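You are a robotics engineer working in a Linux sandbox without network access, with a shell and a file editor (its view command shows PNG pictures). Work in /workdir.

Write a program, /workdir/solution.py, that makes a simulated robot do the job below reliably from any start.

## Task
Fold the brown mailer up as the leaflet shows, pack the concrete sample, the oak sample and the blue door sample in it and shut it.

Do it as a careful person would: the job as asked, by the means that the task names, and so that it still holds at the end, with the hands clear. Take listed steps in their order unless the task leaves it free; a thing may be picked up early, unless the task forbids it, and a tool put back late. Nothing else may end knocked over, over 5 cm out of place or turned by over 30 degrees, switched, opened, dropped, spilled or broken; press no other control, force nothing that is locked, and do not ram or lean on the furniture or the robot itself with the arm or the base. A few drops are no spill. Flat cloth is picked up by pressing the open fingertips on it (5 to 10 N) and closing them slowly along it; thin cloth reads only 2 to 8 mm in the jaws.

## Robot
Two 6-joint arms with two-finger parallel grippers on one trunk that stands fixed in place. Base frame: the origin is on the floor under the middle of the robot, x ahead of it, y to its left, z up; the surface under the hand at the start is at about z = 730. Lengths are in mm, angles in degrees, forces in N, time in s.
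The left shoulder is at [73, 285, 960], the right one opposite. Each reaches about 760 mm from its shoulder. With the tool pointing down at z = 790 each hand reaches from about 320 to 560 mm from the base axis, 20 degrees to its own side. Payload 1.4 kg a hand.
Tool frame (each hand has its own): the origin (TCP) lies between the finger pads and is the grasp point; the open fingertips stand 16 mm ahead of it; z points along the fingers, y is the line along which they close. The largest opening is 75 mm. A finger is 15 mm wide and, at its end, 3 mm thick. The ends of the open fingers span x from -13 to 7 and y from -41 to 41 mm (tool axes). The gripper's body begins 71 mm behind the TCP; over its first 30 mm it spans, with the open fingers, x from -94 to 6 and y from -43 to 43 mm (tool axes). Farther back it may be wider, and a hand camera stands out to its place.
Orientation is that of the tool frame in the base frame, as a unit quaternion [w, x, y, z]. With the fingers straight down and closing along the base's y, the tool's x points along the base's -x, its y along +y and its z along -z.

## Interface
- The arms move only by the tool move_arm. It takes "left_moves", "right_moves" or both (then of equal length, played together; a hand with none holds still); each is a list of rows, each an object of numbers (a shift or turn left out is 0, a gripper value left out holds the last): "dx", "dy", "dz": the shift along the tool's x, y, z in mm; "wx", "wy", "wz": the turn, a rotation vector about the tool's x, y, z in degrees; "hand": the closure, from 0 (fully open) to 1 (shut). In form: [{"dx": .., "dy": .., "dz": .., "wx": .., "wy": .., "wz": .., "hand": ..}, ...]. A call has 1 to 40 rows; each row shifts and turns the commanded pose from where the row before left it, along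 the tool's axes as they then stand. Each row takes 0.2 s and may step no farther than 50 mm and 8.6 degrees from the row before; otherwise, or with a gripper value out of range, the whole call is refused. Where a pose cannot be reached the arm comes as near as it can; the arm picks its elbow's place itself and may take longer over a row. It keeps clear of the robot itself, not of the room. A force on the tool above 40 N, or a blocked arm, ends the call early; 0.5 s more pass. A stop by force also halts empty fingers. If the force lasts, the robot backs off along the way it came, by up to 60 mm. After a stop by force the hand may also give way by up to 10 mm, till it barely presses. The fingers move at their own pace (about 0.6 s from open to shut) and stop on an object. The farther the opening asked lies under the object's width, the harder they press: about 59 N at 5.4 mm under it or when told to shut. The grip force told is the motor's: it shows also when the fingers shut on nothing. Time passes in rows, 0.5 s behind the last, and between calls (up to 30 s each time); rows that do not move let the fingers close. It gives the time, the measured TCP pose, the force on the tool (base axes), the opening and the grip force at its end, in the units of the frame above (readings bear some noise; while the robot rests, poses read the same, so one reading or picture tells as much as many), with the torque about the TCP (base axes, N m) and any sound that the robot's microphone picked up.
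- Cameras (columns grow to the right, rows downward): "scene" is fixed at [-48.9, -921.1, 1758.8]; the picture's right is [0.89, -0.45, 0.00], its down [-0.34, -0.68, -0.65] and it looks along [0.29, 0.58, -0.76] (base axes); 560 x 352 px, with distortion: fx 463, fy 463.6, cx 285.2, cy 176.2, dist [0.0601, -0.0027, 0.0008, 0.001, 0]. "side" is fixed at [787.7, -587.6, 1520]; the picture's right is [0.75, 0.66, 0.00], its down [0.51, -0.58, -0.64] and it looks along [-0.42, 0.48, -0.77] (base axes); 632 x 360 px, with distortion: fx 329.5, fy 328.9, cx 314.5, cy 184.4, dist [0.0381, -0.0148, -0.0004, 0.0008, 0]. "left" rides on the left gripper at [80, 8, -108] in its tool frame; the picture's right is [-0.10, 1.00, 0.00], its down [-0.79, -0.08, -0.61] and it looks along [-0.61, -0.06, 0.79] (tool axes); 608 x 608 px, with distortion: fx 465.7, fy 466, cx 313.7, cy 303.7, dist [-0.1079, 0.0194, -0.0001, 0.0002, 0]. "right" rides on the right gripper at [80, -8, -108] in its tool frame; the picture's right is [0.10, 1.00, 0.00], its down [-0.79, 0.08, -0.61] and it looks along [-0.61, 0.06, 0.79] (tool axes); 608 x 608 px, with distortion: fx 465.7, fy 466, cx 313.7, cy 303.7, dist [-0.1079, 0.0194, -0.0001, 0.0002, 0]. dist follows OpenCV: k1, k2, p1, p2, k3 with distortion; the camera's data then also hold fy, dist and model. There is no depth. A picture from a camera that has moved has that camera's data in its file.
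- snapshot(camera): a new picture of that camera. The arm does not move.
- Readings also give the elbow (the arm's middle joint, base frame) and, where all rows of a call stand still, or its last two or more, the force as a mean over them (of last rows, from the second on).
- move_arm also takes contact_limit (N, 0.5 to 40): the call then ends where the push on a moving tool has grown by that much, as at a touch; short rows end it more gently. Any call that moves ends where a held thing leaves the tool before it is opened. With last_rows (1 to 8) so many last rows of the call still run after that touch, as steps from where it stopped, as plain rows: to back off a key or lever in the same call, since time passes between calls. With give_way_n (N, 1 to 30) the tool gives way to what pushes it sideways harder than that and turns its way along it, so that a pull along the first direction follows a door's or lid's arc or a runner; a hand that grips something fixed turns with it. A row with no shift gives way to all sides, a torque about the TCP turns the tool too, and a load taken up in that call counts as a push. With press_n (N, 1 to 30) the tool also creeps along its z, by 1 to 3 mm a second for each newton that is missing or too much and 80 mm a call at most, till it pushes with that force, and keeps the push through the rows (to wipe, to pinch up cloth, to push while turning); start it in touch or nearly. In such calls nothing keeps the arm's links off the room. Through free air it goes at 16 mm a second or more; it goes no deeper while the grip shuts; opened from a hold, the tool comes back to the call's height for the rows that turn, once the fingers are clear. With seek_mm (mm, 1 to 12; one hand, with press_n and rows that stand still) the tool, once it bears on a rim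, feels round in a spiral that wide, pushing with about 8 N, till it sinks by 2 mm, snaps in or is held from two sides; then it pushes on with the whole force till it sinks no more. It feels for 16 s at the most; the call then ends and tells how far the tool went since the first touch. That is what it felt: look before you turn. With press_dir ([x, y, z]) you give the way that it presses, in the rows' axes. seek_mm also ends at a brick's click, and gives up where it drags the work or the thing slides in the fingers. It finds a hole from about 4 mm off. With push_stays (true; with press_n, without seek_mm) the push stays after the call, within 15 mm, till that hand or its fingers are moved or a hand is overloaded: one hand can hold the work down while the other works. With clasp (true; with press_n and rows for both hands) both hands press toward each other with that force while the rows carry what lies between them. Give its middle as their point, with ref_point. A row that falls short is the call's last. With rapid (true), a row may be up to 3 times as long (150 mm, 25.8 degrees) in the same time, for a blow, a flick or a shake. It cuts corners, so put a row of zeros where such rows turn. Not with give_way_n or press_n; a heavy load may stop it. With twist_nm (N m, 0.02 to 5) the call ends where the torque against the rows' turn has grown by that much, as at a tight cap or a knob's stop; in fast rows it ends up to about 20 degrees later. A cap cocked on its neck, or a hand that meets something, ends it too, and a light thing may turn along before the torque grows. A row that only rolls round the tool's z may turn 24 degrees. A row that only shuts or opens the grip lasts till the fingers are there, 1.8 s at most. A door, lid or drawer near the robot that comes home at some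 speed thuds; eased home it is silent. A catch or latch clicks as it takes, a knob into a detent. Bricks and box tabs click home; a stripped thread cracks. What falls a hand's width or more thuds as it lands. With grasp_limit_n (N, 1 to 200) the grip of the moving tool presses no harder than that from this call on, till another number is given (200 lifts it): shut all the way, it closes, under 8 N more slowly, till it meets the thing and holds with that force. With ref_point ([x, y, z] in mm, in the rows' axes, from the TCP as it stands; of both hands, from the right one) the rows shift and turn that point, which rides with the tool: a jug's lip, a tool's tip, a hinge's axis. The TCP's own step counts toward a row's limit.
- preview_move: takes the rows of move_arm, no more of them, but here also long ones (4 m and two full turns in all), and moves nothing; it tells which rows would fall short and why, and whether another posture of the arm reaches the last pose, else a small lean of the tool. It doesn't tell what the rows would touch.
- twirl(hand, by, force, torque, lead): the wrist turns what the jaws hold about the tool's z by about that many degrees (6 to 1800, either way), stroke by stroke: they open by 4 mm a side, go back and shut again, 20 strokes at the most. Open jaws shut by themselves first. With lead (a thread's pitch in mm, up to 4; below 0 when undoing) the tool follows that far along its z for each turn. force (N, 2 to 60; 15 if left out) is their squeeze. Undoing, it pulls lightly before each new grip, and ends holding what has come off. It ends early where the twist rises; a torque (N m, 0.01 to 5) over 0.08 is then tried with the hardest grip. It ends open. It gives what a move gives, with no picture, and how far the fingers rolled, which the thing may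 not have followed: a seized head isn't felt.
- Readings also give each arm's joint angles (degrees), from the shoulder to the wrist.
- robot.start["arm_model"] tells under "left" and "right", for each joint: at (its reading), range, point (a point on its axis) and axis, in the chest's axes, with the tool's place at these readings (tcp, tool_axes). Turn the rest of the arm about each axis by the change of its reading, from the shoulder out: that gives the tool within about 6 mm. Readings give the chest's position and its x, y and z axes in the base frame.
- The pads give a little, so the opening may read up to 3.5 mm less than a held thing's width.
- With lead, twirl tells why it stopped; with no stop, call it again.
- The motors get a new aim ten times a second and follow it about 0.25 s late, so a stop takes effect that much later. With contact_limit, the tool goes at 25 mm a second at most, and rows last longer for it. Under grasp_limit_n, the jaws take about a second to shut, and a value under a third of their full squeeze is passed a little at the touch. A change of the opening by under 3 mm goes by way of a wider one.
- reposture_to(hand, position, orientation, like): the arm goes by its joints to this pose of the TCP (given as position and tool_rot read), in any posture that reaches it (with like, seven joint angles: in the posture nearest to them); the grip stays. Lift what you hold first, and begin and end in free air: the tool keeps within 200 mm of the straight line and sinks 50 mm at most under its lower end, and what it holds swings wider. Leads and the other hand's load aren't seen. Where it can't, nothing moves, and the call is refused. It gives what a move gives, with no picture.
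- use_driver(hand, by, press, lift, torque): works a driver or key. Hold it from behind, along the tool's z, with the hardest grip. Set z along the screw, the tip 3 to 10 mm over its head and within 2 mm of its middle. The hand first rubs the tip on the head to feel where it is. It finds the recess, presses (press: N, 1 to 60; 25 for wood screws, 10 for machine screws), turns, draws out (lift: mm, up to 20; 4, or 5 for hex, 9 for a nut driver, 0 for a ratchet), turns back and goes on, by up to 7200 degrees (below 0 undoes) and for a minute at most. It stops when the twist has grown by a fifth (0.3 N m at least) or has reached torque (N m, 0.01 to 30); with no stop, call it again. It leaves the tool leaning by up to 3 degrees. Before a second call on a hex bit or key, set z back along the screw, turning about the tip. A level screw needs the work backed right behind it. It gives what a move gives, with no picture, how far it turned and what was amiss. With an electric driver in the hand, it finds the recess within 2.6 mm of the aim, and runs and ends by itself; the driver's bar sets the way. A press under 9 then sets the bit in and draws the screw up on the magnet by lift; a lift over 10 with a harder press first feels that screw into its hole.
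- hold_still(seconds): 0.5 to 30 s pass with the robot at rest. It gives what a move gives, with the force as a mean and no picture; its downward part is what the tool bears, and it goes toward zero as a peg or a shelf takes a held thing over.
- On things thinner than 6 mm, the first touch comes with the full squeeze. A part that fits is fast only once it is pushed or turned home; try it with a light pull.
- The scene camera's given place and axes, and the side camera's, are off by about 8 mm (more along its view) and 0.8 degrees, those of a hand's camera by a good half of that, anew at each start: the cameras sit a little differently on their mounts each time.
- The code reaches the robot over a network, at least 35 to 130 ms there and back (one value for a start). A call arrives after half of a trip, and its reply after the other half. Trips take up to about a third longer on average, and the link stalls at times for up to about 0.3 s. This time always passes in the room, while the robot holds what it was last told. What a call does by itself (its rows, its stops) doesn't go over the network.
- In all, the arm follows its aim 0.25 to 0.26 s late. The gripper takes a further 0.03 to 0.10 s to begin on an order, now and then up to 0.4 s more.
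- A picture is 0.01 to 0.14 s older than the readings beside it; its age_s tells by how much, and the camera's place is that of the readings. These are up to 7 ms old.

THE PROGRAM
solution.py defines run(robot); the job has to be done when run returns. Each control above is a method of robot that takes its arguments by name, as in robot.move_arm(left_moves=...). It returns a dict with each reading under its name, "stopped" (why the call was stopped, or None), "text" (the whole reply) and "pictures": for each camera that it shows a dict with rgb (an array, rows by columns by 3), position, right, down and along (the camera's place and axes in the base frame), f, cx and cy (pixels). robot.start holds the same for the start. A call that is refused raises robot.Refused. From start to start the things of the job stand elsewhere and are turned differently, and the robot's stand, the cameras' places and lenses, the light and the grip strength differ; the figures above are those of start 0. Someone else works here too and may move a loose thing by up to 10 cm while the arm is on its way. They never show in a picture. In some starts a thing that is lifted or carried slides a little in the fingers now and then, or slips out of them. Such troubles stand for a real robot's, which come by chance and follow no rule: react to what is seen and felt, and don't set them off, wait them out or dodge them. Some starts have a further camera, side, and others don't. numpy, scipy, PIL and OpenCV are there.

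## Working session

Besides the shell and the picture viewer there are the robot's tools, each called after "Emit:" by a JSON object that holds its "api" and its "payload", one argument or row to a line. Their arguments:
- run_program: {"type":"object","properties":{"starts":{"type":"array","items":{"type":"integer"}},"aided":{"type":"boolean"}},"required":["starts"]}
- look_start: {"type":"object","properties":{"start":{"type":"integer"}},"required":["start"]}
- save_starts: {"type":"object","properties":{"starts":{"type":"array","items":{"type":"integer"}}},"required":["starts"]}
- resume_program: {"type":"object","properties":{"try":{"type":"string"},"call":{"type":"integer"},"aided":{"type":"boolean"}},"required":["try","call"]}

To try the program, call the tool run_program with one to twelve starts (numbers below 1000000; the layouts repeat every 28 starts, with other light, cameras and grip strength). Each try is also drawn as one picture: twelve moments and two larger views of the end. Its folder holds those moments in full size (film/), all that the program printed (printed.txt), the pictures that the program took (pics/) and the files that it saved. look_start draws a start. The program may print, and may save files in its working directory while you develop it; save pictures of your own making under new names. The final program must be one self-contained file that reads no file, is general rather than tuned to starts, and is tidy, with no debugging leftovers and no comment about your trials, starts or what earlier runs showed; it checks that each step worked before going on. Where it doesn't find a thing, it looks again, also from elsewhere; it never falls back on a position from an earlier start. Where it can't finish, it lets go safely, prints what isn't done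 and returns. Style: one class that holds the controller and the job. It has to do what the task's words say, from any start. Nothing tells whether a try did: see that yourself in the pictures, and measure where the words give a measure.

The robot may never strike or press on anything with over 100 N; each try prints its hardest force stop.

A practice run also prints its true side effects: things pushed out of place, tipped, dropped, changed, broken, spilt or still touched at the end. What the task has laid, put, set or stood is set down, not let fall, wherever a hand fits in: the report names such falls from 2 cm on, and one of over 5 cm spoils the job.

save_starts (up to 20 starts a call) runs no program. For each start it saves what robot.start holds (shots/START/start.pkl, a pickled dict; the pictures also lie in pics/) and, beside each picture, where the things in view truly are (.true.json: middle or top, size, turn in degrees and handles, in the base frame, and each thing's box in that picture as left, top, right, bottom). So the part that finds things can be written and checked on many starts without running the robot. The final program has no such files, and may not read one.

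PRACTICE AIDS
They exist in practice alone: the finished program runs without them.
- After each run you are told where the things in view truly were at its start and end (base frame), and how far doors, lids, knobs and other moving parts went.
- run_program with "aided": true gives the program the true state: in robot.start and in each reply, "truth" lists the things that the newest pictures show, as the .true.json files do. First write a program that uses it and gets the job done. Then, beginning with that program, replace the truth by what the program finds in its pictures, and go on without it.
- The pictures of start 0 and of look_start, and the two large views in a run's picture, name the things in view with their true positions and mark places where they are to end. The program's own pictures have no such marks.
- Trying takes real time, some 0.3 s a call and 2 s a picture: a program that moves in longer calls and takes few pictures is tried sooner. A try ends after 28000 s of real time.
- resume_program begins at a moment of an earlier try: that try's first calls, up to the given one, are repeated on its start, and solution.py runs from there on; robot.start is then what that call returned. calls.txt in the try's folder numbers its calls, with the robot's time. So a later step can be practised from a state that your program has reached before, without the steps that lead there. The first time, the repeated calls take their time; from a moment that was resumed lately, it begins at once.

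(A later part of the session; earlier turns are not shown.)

```bash
cd /workdir/dev; wc -l *.py; cat x.py; cat job.py
```

```text
   33 base.py
   10 build.py
   12 c.py
   16 cal1.py
   44 cal2.py
   55 cal3.py
  196 core.py
  176 ctl.py
   95 devx.py
   35 e1.py
   31 e2.py
    4 e3.py
   18 e4.py
   18 e5.py
   22 e6.py
   24 e7.py
   15 e8.py
   13 e9.py
   57 flat.py
  168 geo.py
  394 job.py
   12 k1.py
   17 k2.py
   40 kin.py
   20 lay.py
  155 model.py
   15 mont.py
    8 o1.py
    4 off.py
    9 p1.py
    6 p2.py
    9 p3.py
   35 vis.py
    8 x.py
   18 x_front.py
 1792 total


def run(robot):
    d = resume(robot); d.seeall = True
    d.roll_over('right'); d.wait(.5); d.dump('forked')
    d.lock('right'); print(list(d.now))
    d.stroke('right', [d.at([16, -100, 22], (44, 0, 180))] * 3, 0.5, grasp_limit_n=200); d.wait(1); d.snote('open', 'right')
    d.lift_off(['right'], 90); d.snote('off', 'right'); d.picture('right'); d.wait(.5); d.dump('right')


TIP_CORNERS = np.array([[x, s * y, z] for x, y, z in ((6.5, 2.5, 0), (-3, 2.5, 0), (-12, 3.5, -5)) for s in (1, -1)])
NO_PUSH = np.zeros(3)
SHUT, OPEN = 1.0, 0.0
OTHER = {"left": "right", "right": "left"}
SIGN = {"left": 1, "right": -1}
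# An ear's sweep: its angle, the angle that its wall gives way to, and the hand's lean for each ear.
EAR_SWEEP = ((0, 78), (25, 82), (55, 84), (75, 83), (95, 81), (125, 76), (148, 73), (166, 72))
EAR_LEANS = {
    "right back ear": [(-24, 40, 165), (0, 42, 150), (16, 40, 135), (24, 34, 120), (32, 32, 120), (40, 32, 120),
                       (46, 30, 120), (48, 28, 120)],
    "left back ear": [(-24, -48, 165), (0, -50, 180), (24, -56, 180), (44, -55, 180), (48, -42, 165), (42, -34, 140),
                      (40, -36, 120), (34, -32, 108)],
    "right front ear": [(24, 24, 105), (20, 20, 105), (14, 16, 105), (10, 16, 105), (8, 16, 105), (4, 16, 105),
                        (2, 16, 105), (0, 16, 105)],
}
EAR_LEANS["left front ear"] = [(x, -y, 360 - camera) for x, y, camera in EAR_LEANS["right front ear"]]
SETTLE = 5.0


def face_point(panel, xy, folds, lean, gap=0.0):
    """Where the shut fingertips stand when they touch a panel's outer face at a place."""
    turn, shift = panel_frames(folds)[panel]
    normal = turn[:, 2]
    return turn @ [*xy, 0] + shift - normal * ((TIP_CORNERS @ leaning(*lean).T @ normal).max() + gap)


class Job(Controller):
    # ---- strokes in the blank's frame
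    def at(self, point, lean, push=NO_PUSH, pad=NO_PUSH):
        turn, shift = box_frame(self.box)
        tool = turn @ leaning(*lean)
        return turn @ point + shift - tool @ pad, tool, turn @ push

    def tip_pose(self, hand):
        tcp, tool = true_forward(self.arms[hand], self.aim[hand] - self.lean[hand])[:2]
        return tcp + tool @ TIP, tool

    def stroke(self, hand, way, grip=None, step=12.0, **options):
        return self.play({hand: self.tip_path(hand, way, step)}, {hand: grip}, **options)

    def route(self, hand, goal):
        """Joint postures that lead to a posture, clear of the card, the robot and the room."""
        arm, start = self.arms[hand], self.aim[hand]
        card = card_points(self.box, self.folds)
        card = np.c_[card, np.zeros(len(card))][card[:, 2] > TABLE + 6]
        other = np.vstack(arm_balls(self.arms[OTHER[hand]], self.aim[OTHER[hand]] - self.lean[OTHER[hand]])) + [0, 0, 0, 12]
        things = np.vstack([card, other])

        def room(q):
            fingers, fore, upper = arm_balls(arm, q)
            balls = np.vstack([fingers, fore])
            x, y, z, radius = balls.T
            return np.r_[gaps(balls, things), gaps(fingers, upper), z - radius - TABLE - 18,
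                         np.hypot(np.maximum(x - 163, 0), np.maximum(np.abs(z - 835) - 32, 0)) - radius,
                         np.maximum(z - 960, np.minimum(250 - y, 640 - x)) - radius]

        wanted = np.minimum(np.minimum(room(start), room(goal)) - 2, 20)

        def judge(vias):
            knots, crowding, length = [start, *vias, goal], 0.0, 0.0
            for a, b in zip(knots, knots[1:]):
                span = np.abs((b - a) * [1.5, 1.5, 1.3, 1, 0.7, 0.4]).max()
                length += np.linalg.norm(b - a)
                for u in np.linspace(1, 0, int(span / 5) + 1, endpoint=False):
                    crowding += np.maximum(wanted - room(a + (b - a) * u), 0).max() ** 2
            return crowding + 0.1 * length, crowding

        def raised(q, by):
            tcp, tool = true_forward(arm, q)[:2]
            return inverse(arm, tcp + by * EZ, tool, q, steps=8)[0]

        cost, crowding, vias = *judge([]), []
        if crowding > 15:
            options = [[raised(start, a), raised(goal, b)] for a, b in ((60, 60), (160, 60), (60, 160), (200, 200))]
            cost, crowding, vias = min(((*judge(v), v) for v in options), key=lambda option: option[0])
        chance = np.random.default_rng(0)
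        for k in range(250):
            if crowding <= 15:
                break
            shake = chance.normal(0, chance.choice([3, 8, 20]), (2, 6)) * (chance.random((2, 1)) < 0.7)
            trial = list(np.clip(vias + shake, arm["range"][:, 0] + 4, arm["range"][:, 1] - 4))
            verdict = judge(trial)
            if verdict[0] < cost:
                (cost, crowding), vias = verdict, trial
        if vias: print("route", hand, k, round(crowding))
        knots = [start, *vias, goal]
        return [q for a, b in zip(knots, knots[1:]) for q in self.joint_path(hand, b, a)]

    def fly(self, hand, pose, grip=None):
        goal, miss = self.solve(hand, *pose[:2], self.arms[hand]["at"])
        if miss > 3: print("MISS fly", hand, pose[0], miss, goal)
        return self.play({hand: self.route(hand, goal)}, {hand: grip})

    def rise(self, hand, by=70.0):
        tip, tool = self.tip_pose(hand)
        return self.tip_path(hand, [(tip, tool, NO_PUSH), (tip - 8 * tool[:, 2], tool, NO_PUSH),
                                    (tip - by * tool[:, 2], tool, NO_PUSH)])

    def lift_off(self, hands, by=70.0):
        self.play({hand: self.rise(hand, by) for hand in hands})

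    def park(self, hands=HANDS):
        for hand in hands:
            self.fly(hand, (np.array([300, 300 if hand == "left" else -330, 990.0]), leaning(0, 0, 180)), SHUT)

    def upright(self, hand, point):
        """An orientation that reaches a point well: leaning outward the farther away it is."""
        out = point[:2] - self.arms[hand]["point"][0][:2]
        tilt = np.radians(np.clip((np.linalg.norm(out) - 370) / 7, 0, 38))
        return tool_axes([*(unit(out) * np.sin(tilt)), -np.cos(tilt)], [*-out, 0])

    def set_down(self, poses, force, above=60.0):
        """Put fingertips on places and press."""
        for hand, (tip, tool) in poses.items():
            self.fly(hand, (tip - above * tool[:, 2], tool), SHUT)
        self.play({h: self.tip_path(h, [(tip - 10 * tool[:, 2], tool, NO_PUSH)])
                   + self.tip_path(h, [(tip, tool, NO_PUSH), (tip, tool, -force * EZ)], 6)
                   for h, (tip, tool) in poses.items()})

    def hold(self, hand, xy, lean, force=14.0, above=60.0):
        self.set_down({hand: self.at([*xy, CARD + 2], lean)[:2]}, force, above)

    def drag(self, tracks, force=6.0):
        """Press fingertips on things and slide them along these tracks."""
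        self.set_down({h: (track[0], self.upright(h, track[0])) for h, track in tracks.items()}, force)
        paths = {}
        for hand, track in tracks.items():
            track = np.vstack([track, track[-1] + 9 * unit(track[-1] - track[-2] + 1e-6)])
            way = [(b, self.upright(hand, b), force * (0.4 * unit(b - a + 1e-6) - EZ)) for a, b in zip(track, track[1:])]
            paths[hand] = self.tip_path(hand, way + [(*way[-1][:2], -force * EZ)], 40)
        self.play(paths)
        for hand in tracks: self.note('dragged', hand)
        self.lift_off(tracks, 50)

    def slide_blank(self, goal):
        spots = np.array([[x, y, CARD + 2] for x in range(-120, 311, 20) for y in range(-240, 241, 20)
                          if all(any(cv2.pointPolygonTest(p["outline"].astype(np.float32), (x + dx, y + dy), True) > -3
                                     for p in PANELS.values()) for dx in (-12, 12) for dy in (-12, 12))], float)
        for _ in range(8):
            self.look()
            left = np.r_[goal[:2] - self.box[:2], wrap(goal[2] - self.box[2])]
            if np.linalg.norm(left[:2]) < 15 and abs(left[2]) < 5:
                return
            count = int(max(np.linalg.norm(left[:2]) / 12, abs(left[2]) / 3)) + 3
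            frames = [box_frame(self.box + left * u) for u in np.linspace(0, 1, count)]
            tracks = np.array([spots @ turn.T + shift for turn, shift in frames])
            ease = {}
            for hand in HANDS:
                reach = np.linalg.norm(tracks[..., :2] - self.arms[hand]["point"][0][:2], axis=2)
                ease[hand] = np.minimum(np.minimum(590 - reach, reach - 240), tracks[..., 0] - self.table_edge - 15)
            apart = tracks[:, :, None, :2] - tracks[:, None, :, :2]
            both = np.minimum(np.minimum(ease["left"][:, :, None], ease["right"][:, None]),
                              np.minimum(apart[..., 1] - 110, np.linalg.norm(apart, axis=3) - 190))
            both = np.minimum.accumulate(both)
            steps = int((both.max((1, 2)) > 0).sum())
            i, j = np.unravel_index(both[steps - 1].argmax(), both.shape[1:])
            print("slide", self.box, steps, count, spots[i], spots[j], both[steps - 1].max())
            self.drag({"left": tracks[:steps, i], "right": tracks[:steps, j]})

    # ---- folding
    def peel(self, hand, hinge, outward, length, camera, top, force, sideways=0.0, start=0.0):
        """Raise a flap by the friction of one open finger's pad against its edge, and ease it back.

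        The second finger stays low and keeps the panel behind the crease down. The other hand holds the blank
        and pushes back."""
        hinge, outward, holder = np.array([*hinge, 2.0]), np.array([*outward, 0.0]), OTHER[hand]
        held, weight = self.tip_pose(holder), self.push[holder]
        lower = min(length * np.sin(np.radians(start)), 5.0)

        def pose(angle, push, beyond=0.0, above=0.0, up=0.0):
            radial = outward * np.cos(np.radians(angle)) + EZ * np.sin(np.radians(angle))
            tilt = np.degrees(np.arcsin((7 - 0.88 * length * radial[2]) / 75))
            lean = (*(-tilt * outward + sideways * cross(EZ, outward))[:2], camera)
            tool = leaning(*lean)
            pad = np.array([2 - np.clip(30 * tool[2, 0], -4.5, 4.5), 37.5 * np.sign(tool[:, 1] @ outward), -lower])
            return self.at(hinge + (length + beyond) * radial + above * EZ, lean, up * EZ - push * radial, pad)

        def braced(way, step):
            paths = {hand: [], holder: []}
            for knot in way:
                path, before = self.tip_path(hand, [knot], step), self.aim[holder]
                after = self.tip_path(holder, [(*held, weight - 0.4 * knot[2] * [1, 1, 0])])[-1]
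                paths[hand] += path
                paths[holder] += list(np.linspace(before, after, len(path) + 1)[1:])
            self.play(paths)

        down = 4.0 if start < 5 else 0.0
        self.fly(hand, pose(start, 0, 10, 50), OPEN)
        self.stroke(hand, [pose(start, 0, 5, 7)], step=25)
        braced([pose(start, 0, 4, -1), pose(start, 0, 4, -1.5, -down), pose(start, force / 2, 0, -1.5, -down),
                pose(start, force, 0, -1.5, -down * 0.75)], 3)
        self.snote("in", hand)
        braced([pose(angle, force, up=2) for angle in np.linspace(start, top, 6)[1:]], 4)
        self.snote("arc", hand)
        braced([pose(top * 0.75, force * 0.8), pose(top / 2, force * 0.6), pose(top / 2, 0, 3)], 6)
        self.stroke(hand, [pose(top / 2, 0, 14), pose(top / 2, 0, 20, 40)], step=20)
        self.snote("off", hand)

    def loosen(self, hand, flap, *how, **options):
        """Peel a flap till it rests high enough for the fingertips to get under it."""
        for _ in range(5):
            self.look()
            if self.folds[flap] > 11.5:
                return
            self.peel(hand, *how, start=max(self.folds[flap], 0), **options)

    def follow(self, hand, knots, step=12.0):
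        """Carry the shut fingertips over places on panels: (panel, place, crease angles, lean)."""
        self.stroke(hand, [self.at(face_point(*knot), knot[3]) for knot in knots], SHUT, step)
        self.note("follow %s" % knots[-1][2].get(knots[-1][0]), hand)

    def slip_under(self, hand, edge, outward, lean, depth=12.0):
        """Bring the shut fingertips, just over the table, under a flap's raised edge."""
        edge, outward = np.array([*edge, -(TIP_CORNERS @ leaning(*lean).T)[:, 2].min()]), np.array([*outward, 0.0])
        self.fly(hand, self.at(edge + 30 * outward + 45 * EZ, lean), SHUT)
        self.stroke(hand, [self.at(edge + 14 * outward + 8 * EZ, lean)], step=20)
        self.stroke(hand, [self.at(edge + 8 * outward + EZ, lean), self.at(edge - depth * outward + EZ, lean)], step=6)
        self.note("under", hand)

    def loosen_tuck(self):
        self.look()
        self.hold("left", (-10, 0), (40, 20, 270), 22)
        self.loosen("right", "tuck", (254, 30), (1, 0), 65.7, 270, 42, 12)
        self.lift_off(["left"])

    def raise_front(self):
        self.look()
        self.hold("right", (30, -45), (-40, 15, 255), 22)
        self.loosen("left", "front", (-61.5, -45), (-1, 0), 72.8, 270, 40, 15, sideways=-22)

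        def knots(rows):
            return [("front", (-121, -45), dict(front=angle), (lean, 5, 270)) for angle, lean in rows]

        self.slip_under("left", (-132, -45), (-1, 0), (48, 5, 270))
        self.follow("left", knots([(30, 48), (50, 48)]))
        self.follow("left", knots([(70, 48), (90, 48)]))
        self.follow("left", knots([(110, 45), (125, 42), (140, 42), (148, 42)]))
        self.stroke("left", [self.at(face_point(*knots([(148, 42)])[0]), (42, 5, 270), 10 * unit([1, 0, -1.4]))])
        self.wait(SETTLE); self.snote("pressed", "left")
        self.follow("left", knots([(125, 42), (105, 45), (85, 45), (60, 45)]))
        self.lift_off(HANDS)

    def raise_back(self):
        self.look()
        self.hold("left", (-30, 215), (53, 10, 255), 22, 45)
        low, middle, high = (-42, 38, 245), (-32, 30, 250), (-20, 18, 255)

        def knots(rows):
            return [("tuck", (298, -35), dict(back=back, lid=lid, tuck=tuck), lean) for back, lid, tuck, lean in rows]

        self.slip_under("right", (317, -35), (1, 0), low)
        self.follow("right", knots([(3, 3, 26, low), (22, 14, 25, low), (40, 16, 24, middle)]), 18)
        self.follow("right", knots([(60, 17, 24, middle), (78, 17, 24, high), (94, 17, 24, high), (108, 17, 24, high)]), 18)
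        self.follow("right", knots([(120, 18, 24, high), (135, 18, 24, high)]), 18)
        self.follow("right", knots([(143, 18, 23, high)]), 18)
        self.wait(SETTLE); self.snote("pressed", "right")
        self.follow("right", knots([(135, 12, 18, high), (120, 10, 17, high), (105, 8, 17, high), (95, 6, 17, high),
                                    (80, 3, 17, high), (64, 0, 17, middle)]), 25)
        self.lift_off(["left"], 45)

    def carry(self, goal):
        """Draw the box to a pose by its front wall."""
        self.look()
        turn, shift = panel_frames(dict(front=87))["front"]
        tool = tool_axes(turn @ rot(EZ, 22) @ EX, -EY)
        tip = turn @ [-104, -28, HINGE_Z] + shift

        def pose(box, back=0.0, up=0.0):
            turn, shift = box_frame(box)
            return turn @ (tip - back * tool[:, 2]) + shift + up * EZ, turn @ tool, NO_PUSH

        self.fly("right", pose(self.box, 75), 0.35)
        self.stroke("right", [pose(self.box)], step=20)
        self.stroke("right", [pose(self.box)], SHUT)
        self.note("pinched", "right")
        self.stroke("right", [pose(self.box + (goal - self.box) * u, up=1.5) for u in np.linspace(0, 1, 12)], step=15)
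        self.box = goal
        self.stroke("right", [pose(goal)] * 2)
        self.stroke("right", [pose(goal)], 0.35)
        self.note("carried", "right")
        self.lift_off(["right"])

    def fold_ear(self, side, wall):
        self.look()
        ear, holder, y = f"{side} {wall} ear", OTHER[side], SIGN[side]
        self.hold(holder, (-5, -150 * y), (5, 10 * y, 180 - 60 * y), 22)
        leans = EAR_LEANS[ear]
        place = (85.5 if wall == "back" else -85.5, 146 * y)
        sweep = [(min(self.folds[ear], 0), self.folds[wall]), *EAR_SWEEP[1:]]
        knots = [(ear, place, {ear: angle, wall: given}, lean) for (angle, given), lean in zip(sweep, leans)]
        ready = face_point(*knots[0], gap=9)
        self.fly(side, self.at(ready + [0, 45 * y, 30], leans[0]), SHUT)
        self.stroke(side, [self.at(ready + [0, 25 * y, 5], leans[0]), self.at(ready, leans[0])])
        self.note("ready", side)
        self.follow(side, knots[:3])
        self.follow(side, knots[3:5])
        self.follow(side, knots[5:])
        self.wait(SETTLE)
        self.follow(side, knots[-2:3:-1])
        self.stroke(side, [self.at(face_point(*knots[4], gap=12), leans[4])])
        self.lift_off(HANDS)

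    def glide(self, hand, knots, step=9.0):
        """Pass through poses while the jaws go to these openings: (pose, opening)."""
        path, grips = [], []
        for pose, opening in knots:
            part = self.tip_path(hand, [pose], step)
            stages = np.clip(int(abs(opening - self.opening[hand]) / 3.3), 1, len(part))
            share = np.ceil(np.arange(1, len(part) + 1) * stages / len(part)) / stages
            grips += list(1 - (self.opening[hand] + (opening - self.opening[hand]) * share) / 75)
            path, self.opening[hand] = path + part, opening
        self.play({hand: path}, {hand: grips})

    def fork(self, side, outer, top, inner, x, lean, tilt, opening):
        """The pose in which the leading finger's tip lies on an inner wall while the other finger trails outside."""
        y = SIGN[side]
        lean = (lean, -y * tilt, 180)
        folds = {side + " outer": outer, side + " top": top, side + " inner": inner}
        touch = face_point(side + " inner", (x, 239 * y), folds, lean, gap=-1.0)
        if tilt < 5:
            opening = min(opening, 108 - touch[1] * y)
        return self.at(touch + leaning(*lean)[:, 1] * y * opening / 2, lean), opening

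    def loosen_side(self, side):
        self.look()
        y = SIGN[side]
        self.hold(OTHER[side], (-25, -150 * y), (10, 10 * y, 180 - 20 * y), 22)
        for _ in range(4):
            self.look()
            turn, shift = panel_frames(self.folds)[side + " inner"]
            height = (turn @ [0, 252.9 * y, 0] + shift)[2]
            print("edge height", height)
            if height > 13.5:
                break
            self.peel(side, (-26, 179.8 * y), (0, y), 73.1, 180, 40, 13, -14 * y,
                      np.degrees(np.arcsin(max(height, 0) / 73.1)))
        self.lift_off([OTHER[side]])

    def grip_ear(self, side):
        """Pinch a back ear, and with it stand the back wall upright and press the box down."""
        self.look()
        ear, wall = side + " back ear", self.folds["back"]

        def pose(angle, back=0.0, push=NO_PUSH):
            turn, shift = panel_frames({"back": angle, ear: 90})[ear]
            lean = (angle - 42, 0, 180)
            return self.at(turn @ [101, 133 * SIGN[side], HINGE_Z] + shift - back * leaning(*lean)[:, 2], lean, push)

        self.fly(side, pose(wall, 80), 0.3)
        self.stroke(side, [pose(wall)], step=20)
        self.stroke(side, [pose(wall)], SHUT)
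        self.snote("pinched", side)
        self.stroke(side, [pose(angle) for angle in np.linspace(wall, 90, 5)] + [pose(91, push=-22 * EZ)])
        self.snote("upright", side)

    def tip_lid_back(self, hand):
        """Bend the lid back a little, out of the hands' way."""
        lean = (62, -5 * SIGN[hand], 180)

        def pose(angle, back=0.0):
            turn, shift = panel_frames(dict(back=89, lid=angle))["lid"]
            return self.at(turn @ [202, 35 * SIGN[hand], 6 + back] + shift, lean)

        self.fly(hand, pose(12, 45), SHUT)
        self.stroke(hand, [pose(12), pose(-10), pose(-36)])
        self.wait(2); self.snote("lid", hand)
        self.stroke(hand, [pose(-10), pose(0, 45)], step=20)

    def roll_over(self, side):
        y = SIGN[side]
        self.slip_under(side, (0, 249 * y), (0, y), (20, -48 * y, 180))
        self.opening = {side: 0}
        for rows in (((3, 8, 14, 0, 20, 48, 0), (25, 9, 18, 4, 30, 48, 0), (50, 9, 21, 8, 40, 48, 0)),
                     ((72, 8, 22, 8, 46, 46, 0), (88, 8, 22, 8, 47, 42, 40)),
                     ((90, 14, 30, 8, 47, 30, 75), (91, 24, 46, 10, 46, 14, 75), (91, 36, 62, 12, 44, 2, 75)),
                     ((91, 42, 82, 14, 44, 0, 75), (91, 45, 103, 16, 44, 0, 75), (90, 46, 117, 16, 44, 0, 75))):
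            self.glide(side, [self.fork(side, *row) for row in rows])
            self.snote("fork %s" % (rows[-1][:3],), side)

    def lock(self, side):
        def pose(z, force=0.0):
            return self.at([16, 100 * SIGN[side], z], (44, 0, 180), -force * EZ)

        self.stroke(side, [pose(26)])
        self.stroke(side, [pose(26)], SHUT, grasp_limit_n=10)
        self.snote("light", side); print(self.now[side + "_grip_width"], self.now[side + "_grasp_force"])
        for z, force in ((21, 0), (18, 6), (18, 14), (18, 22), (18, 28)):
            self.stroke(side, [pose(z, force)], step=3)
            self.snote("press %d" % force, side)
        self.wait(3)
        self.stroke(side, [pose(22)])
        self.snote("eased", side)
```

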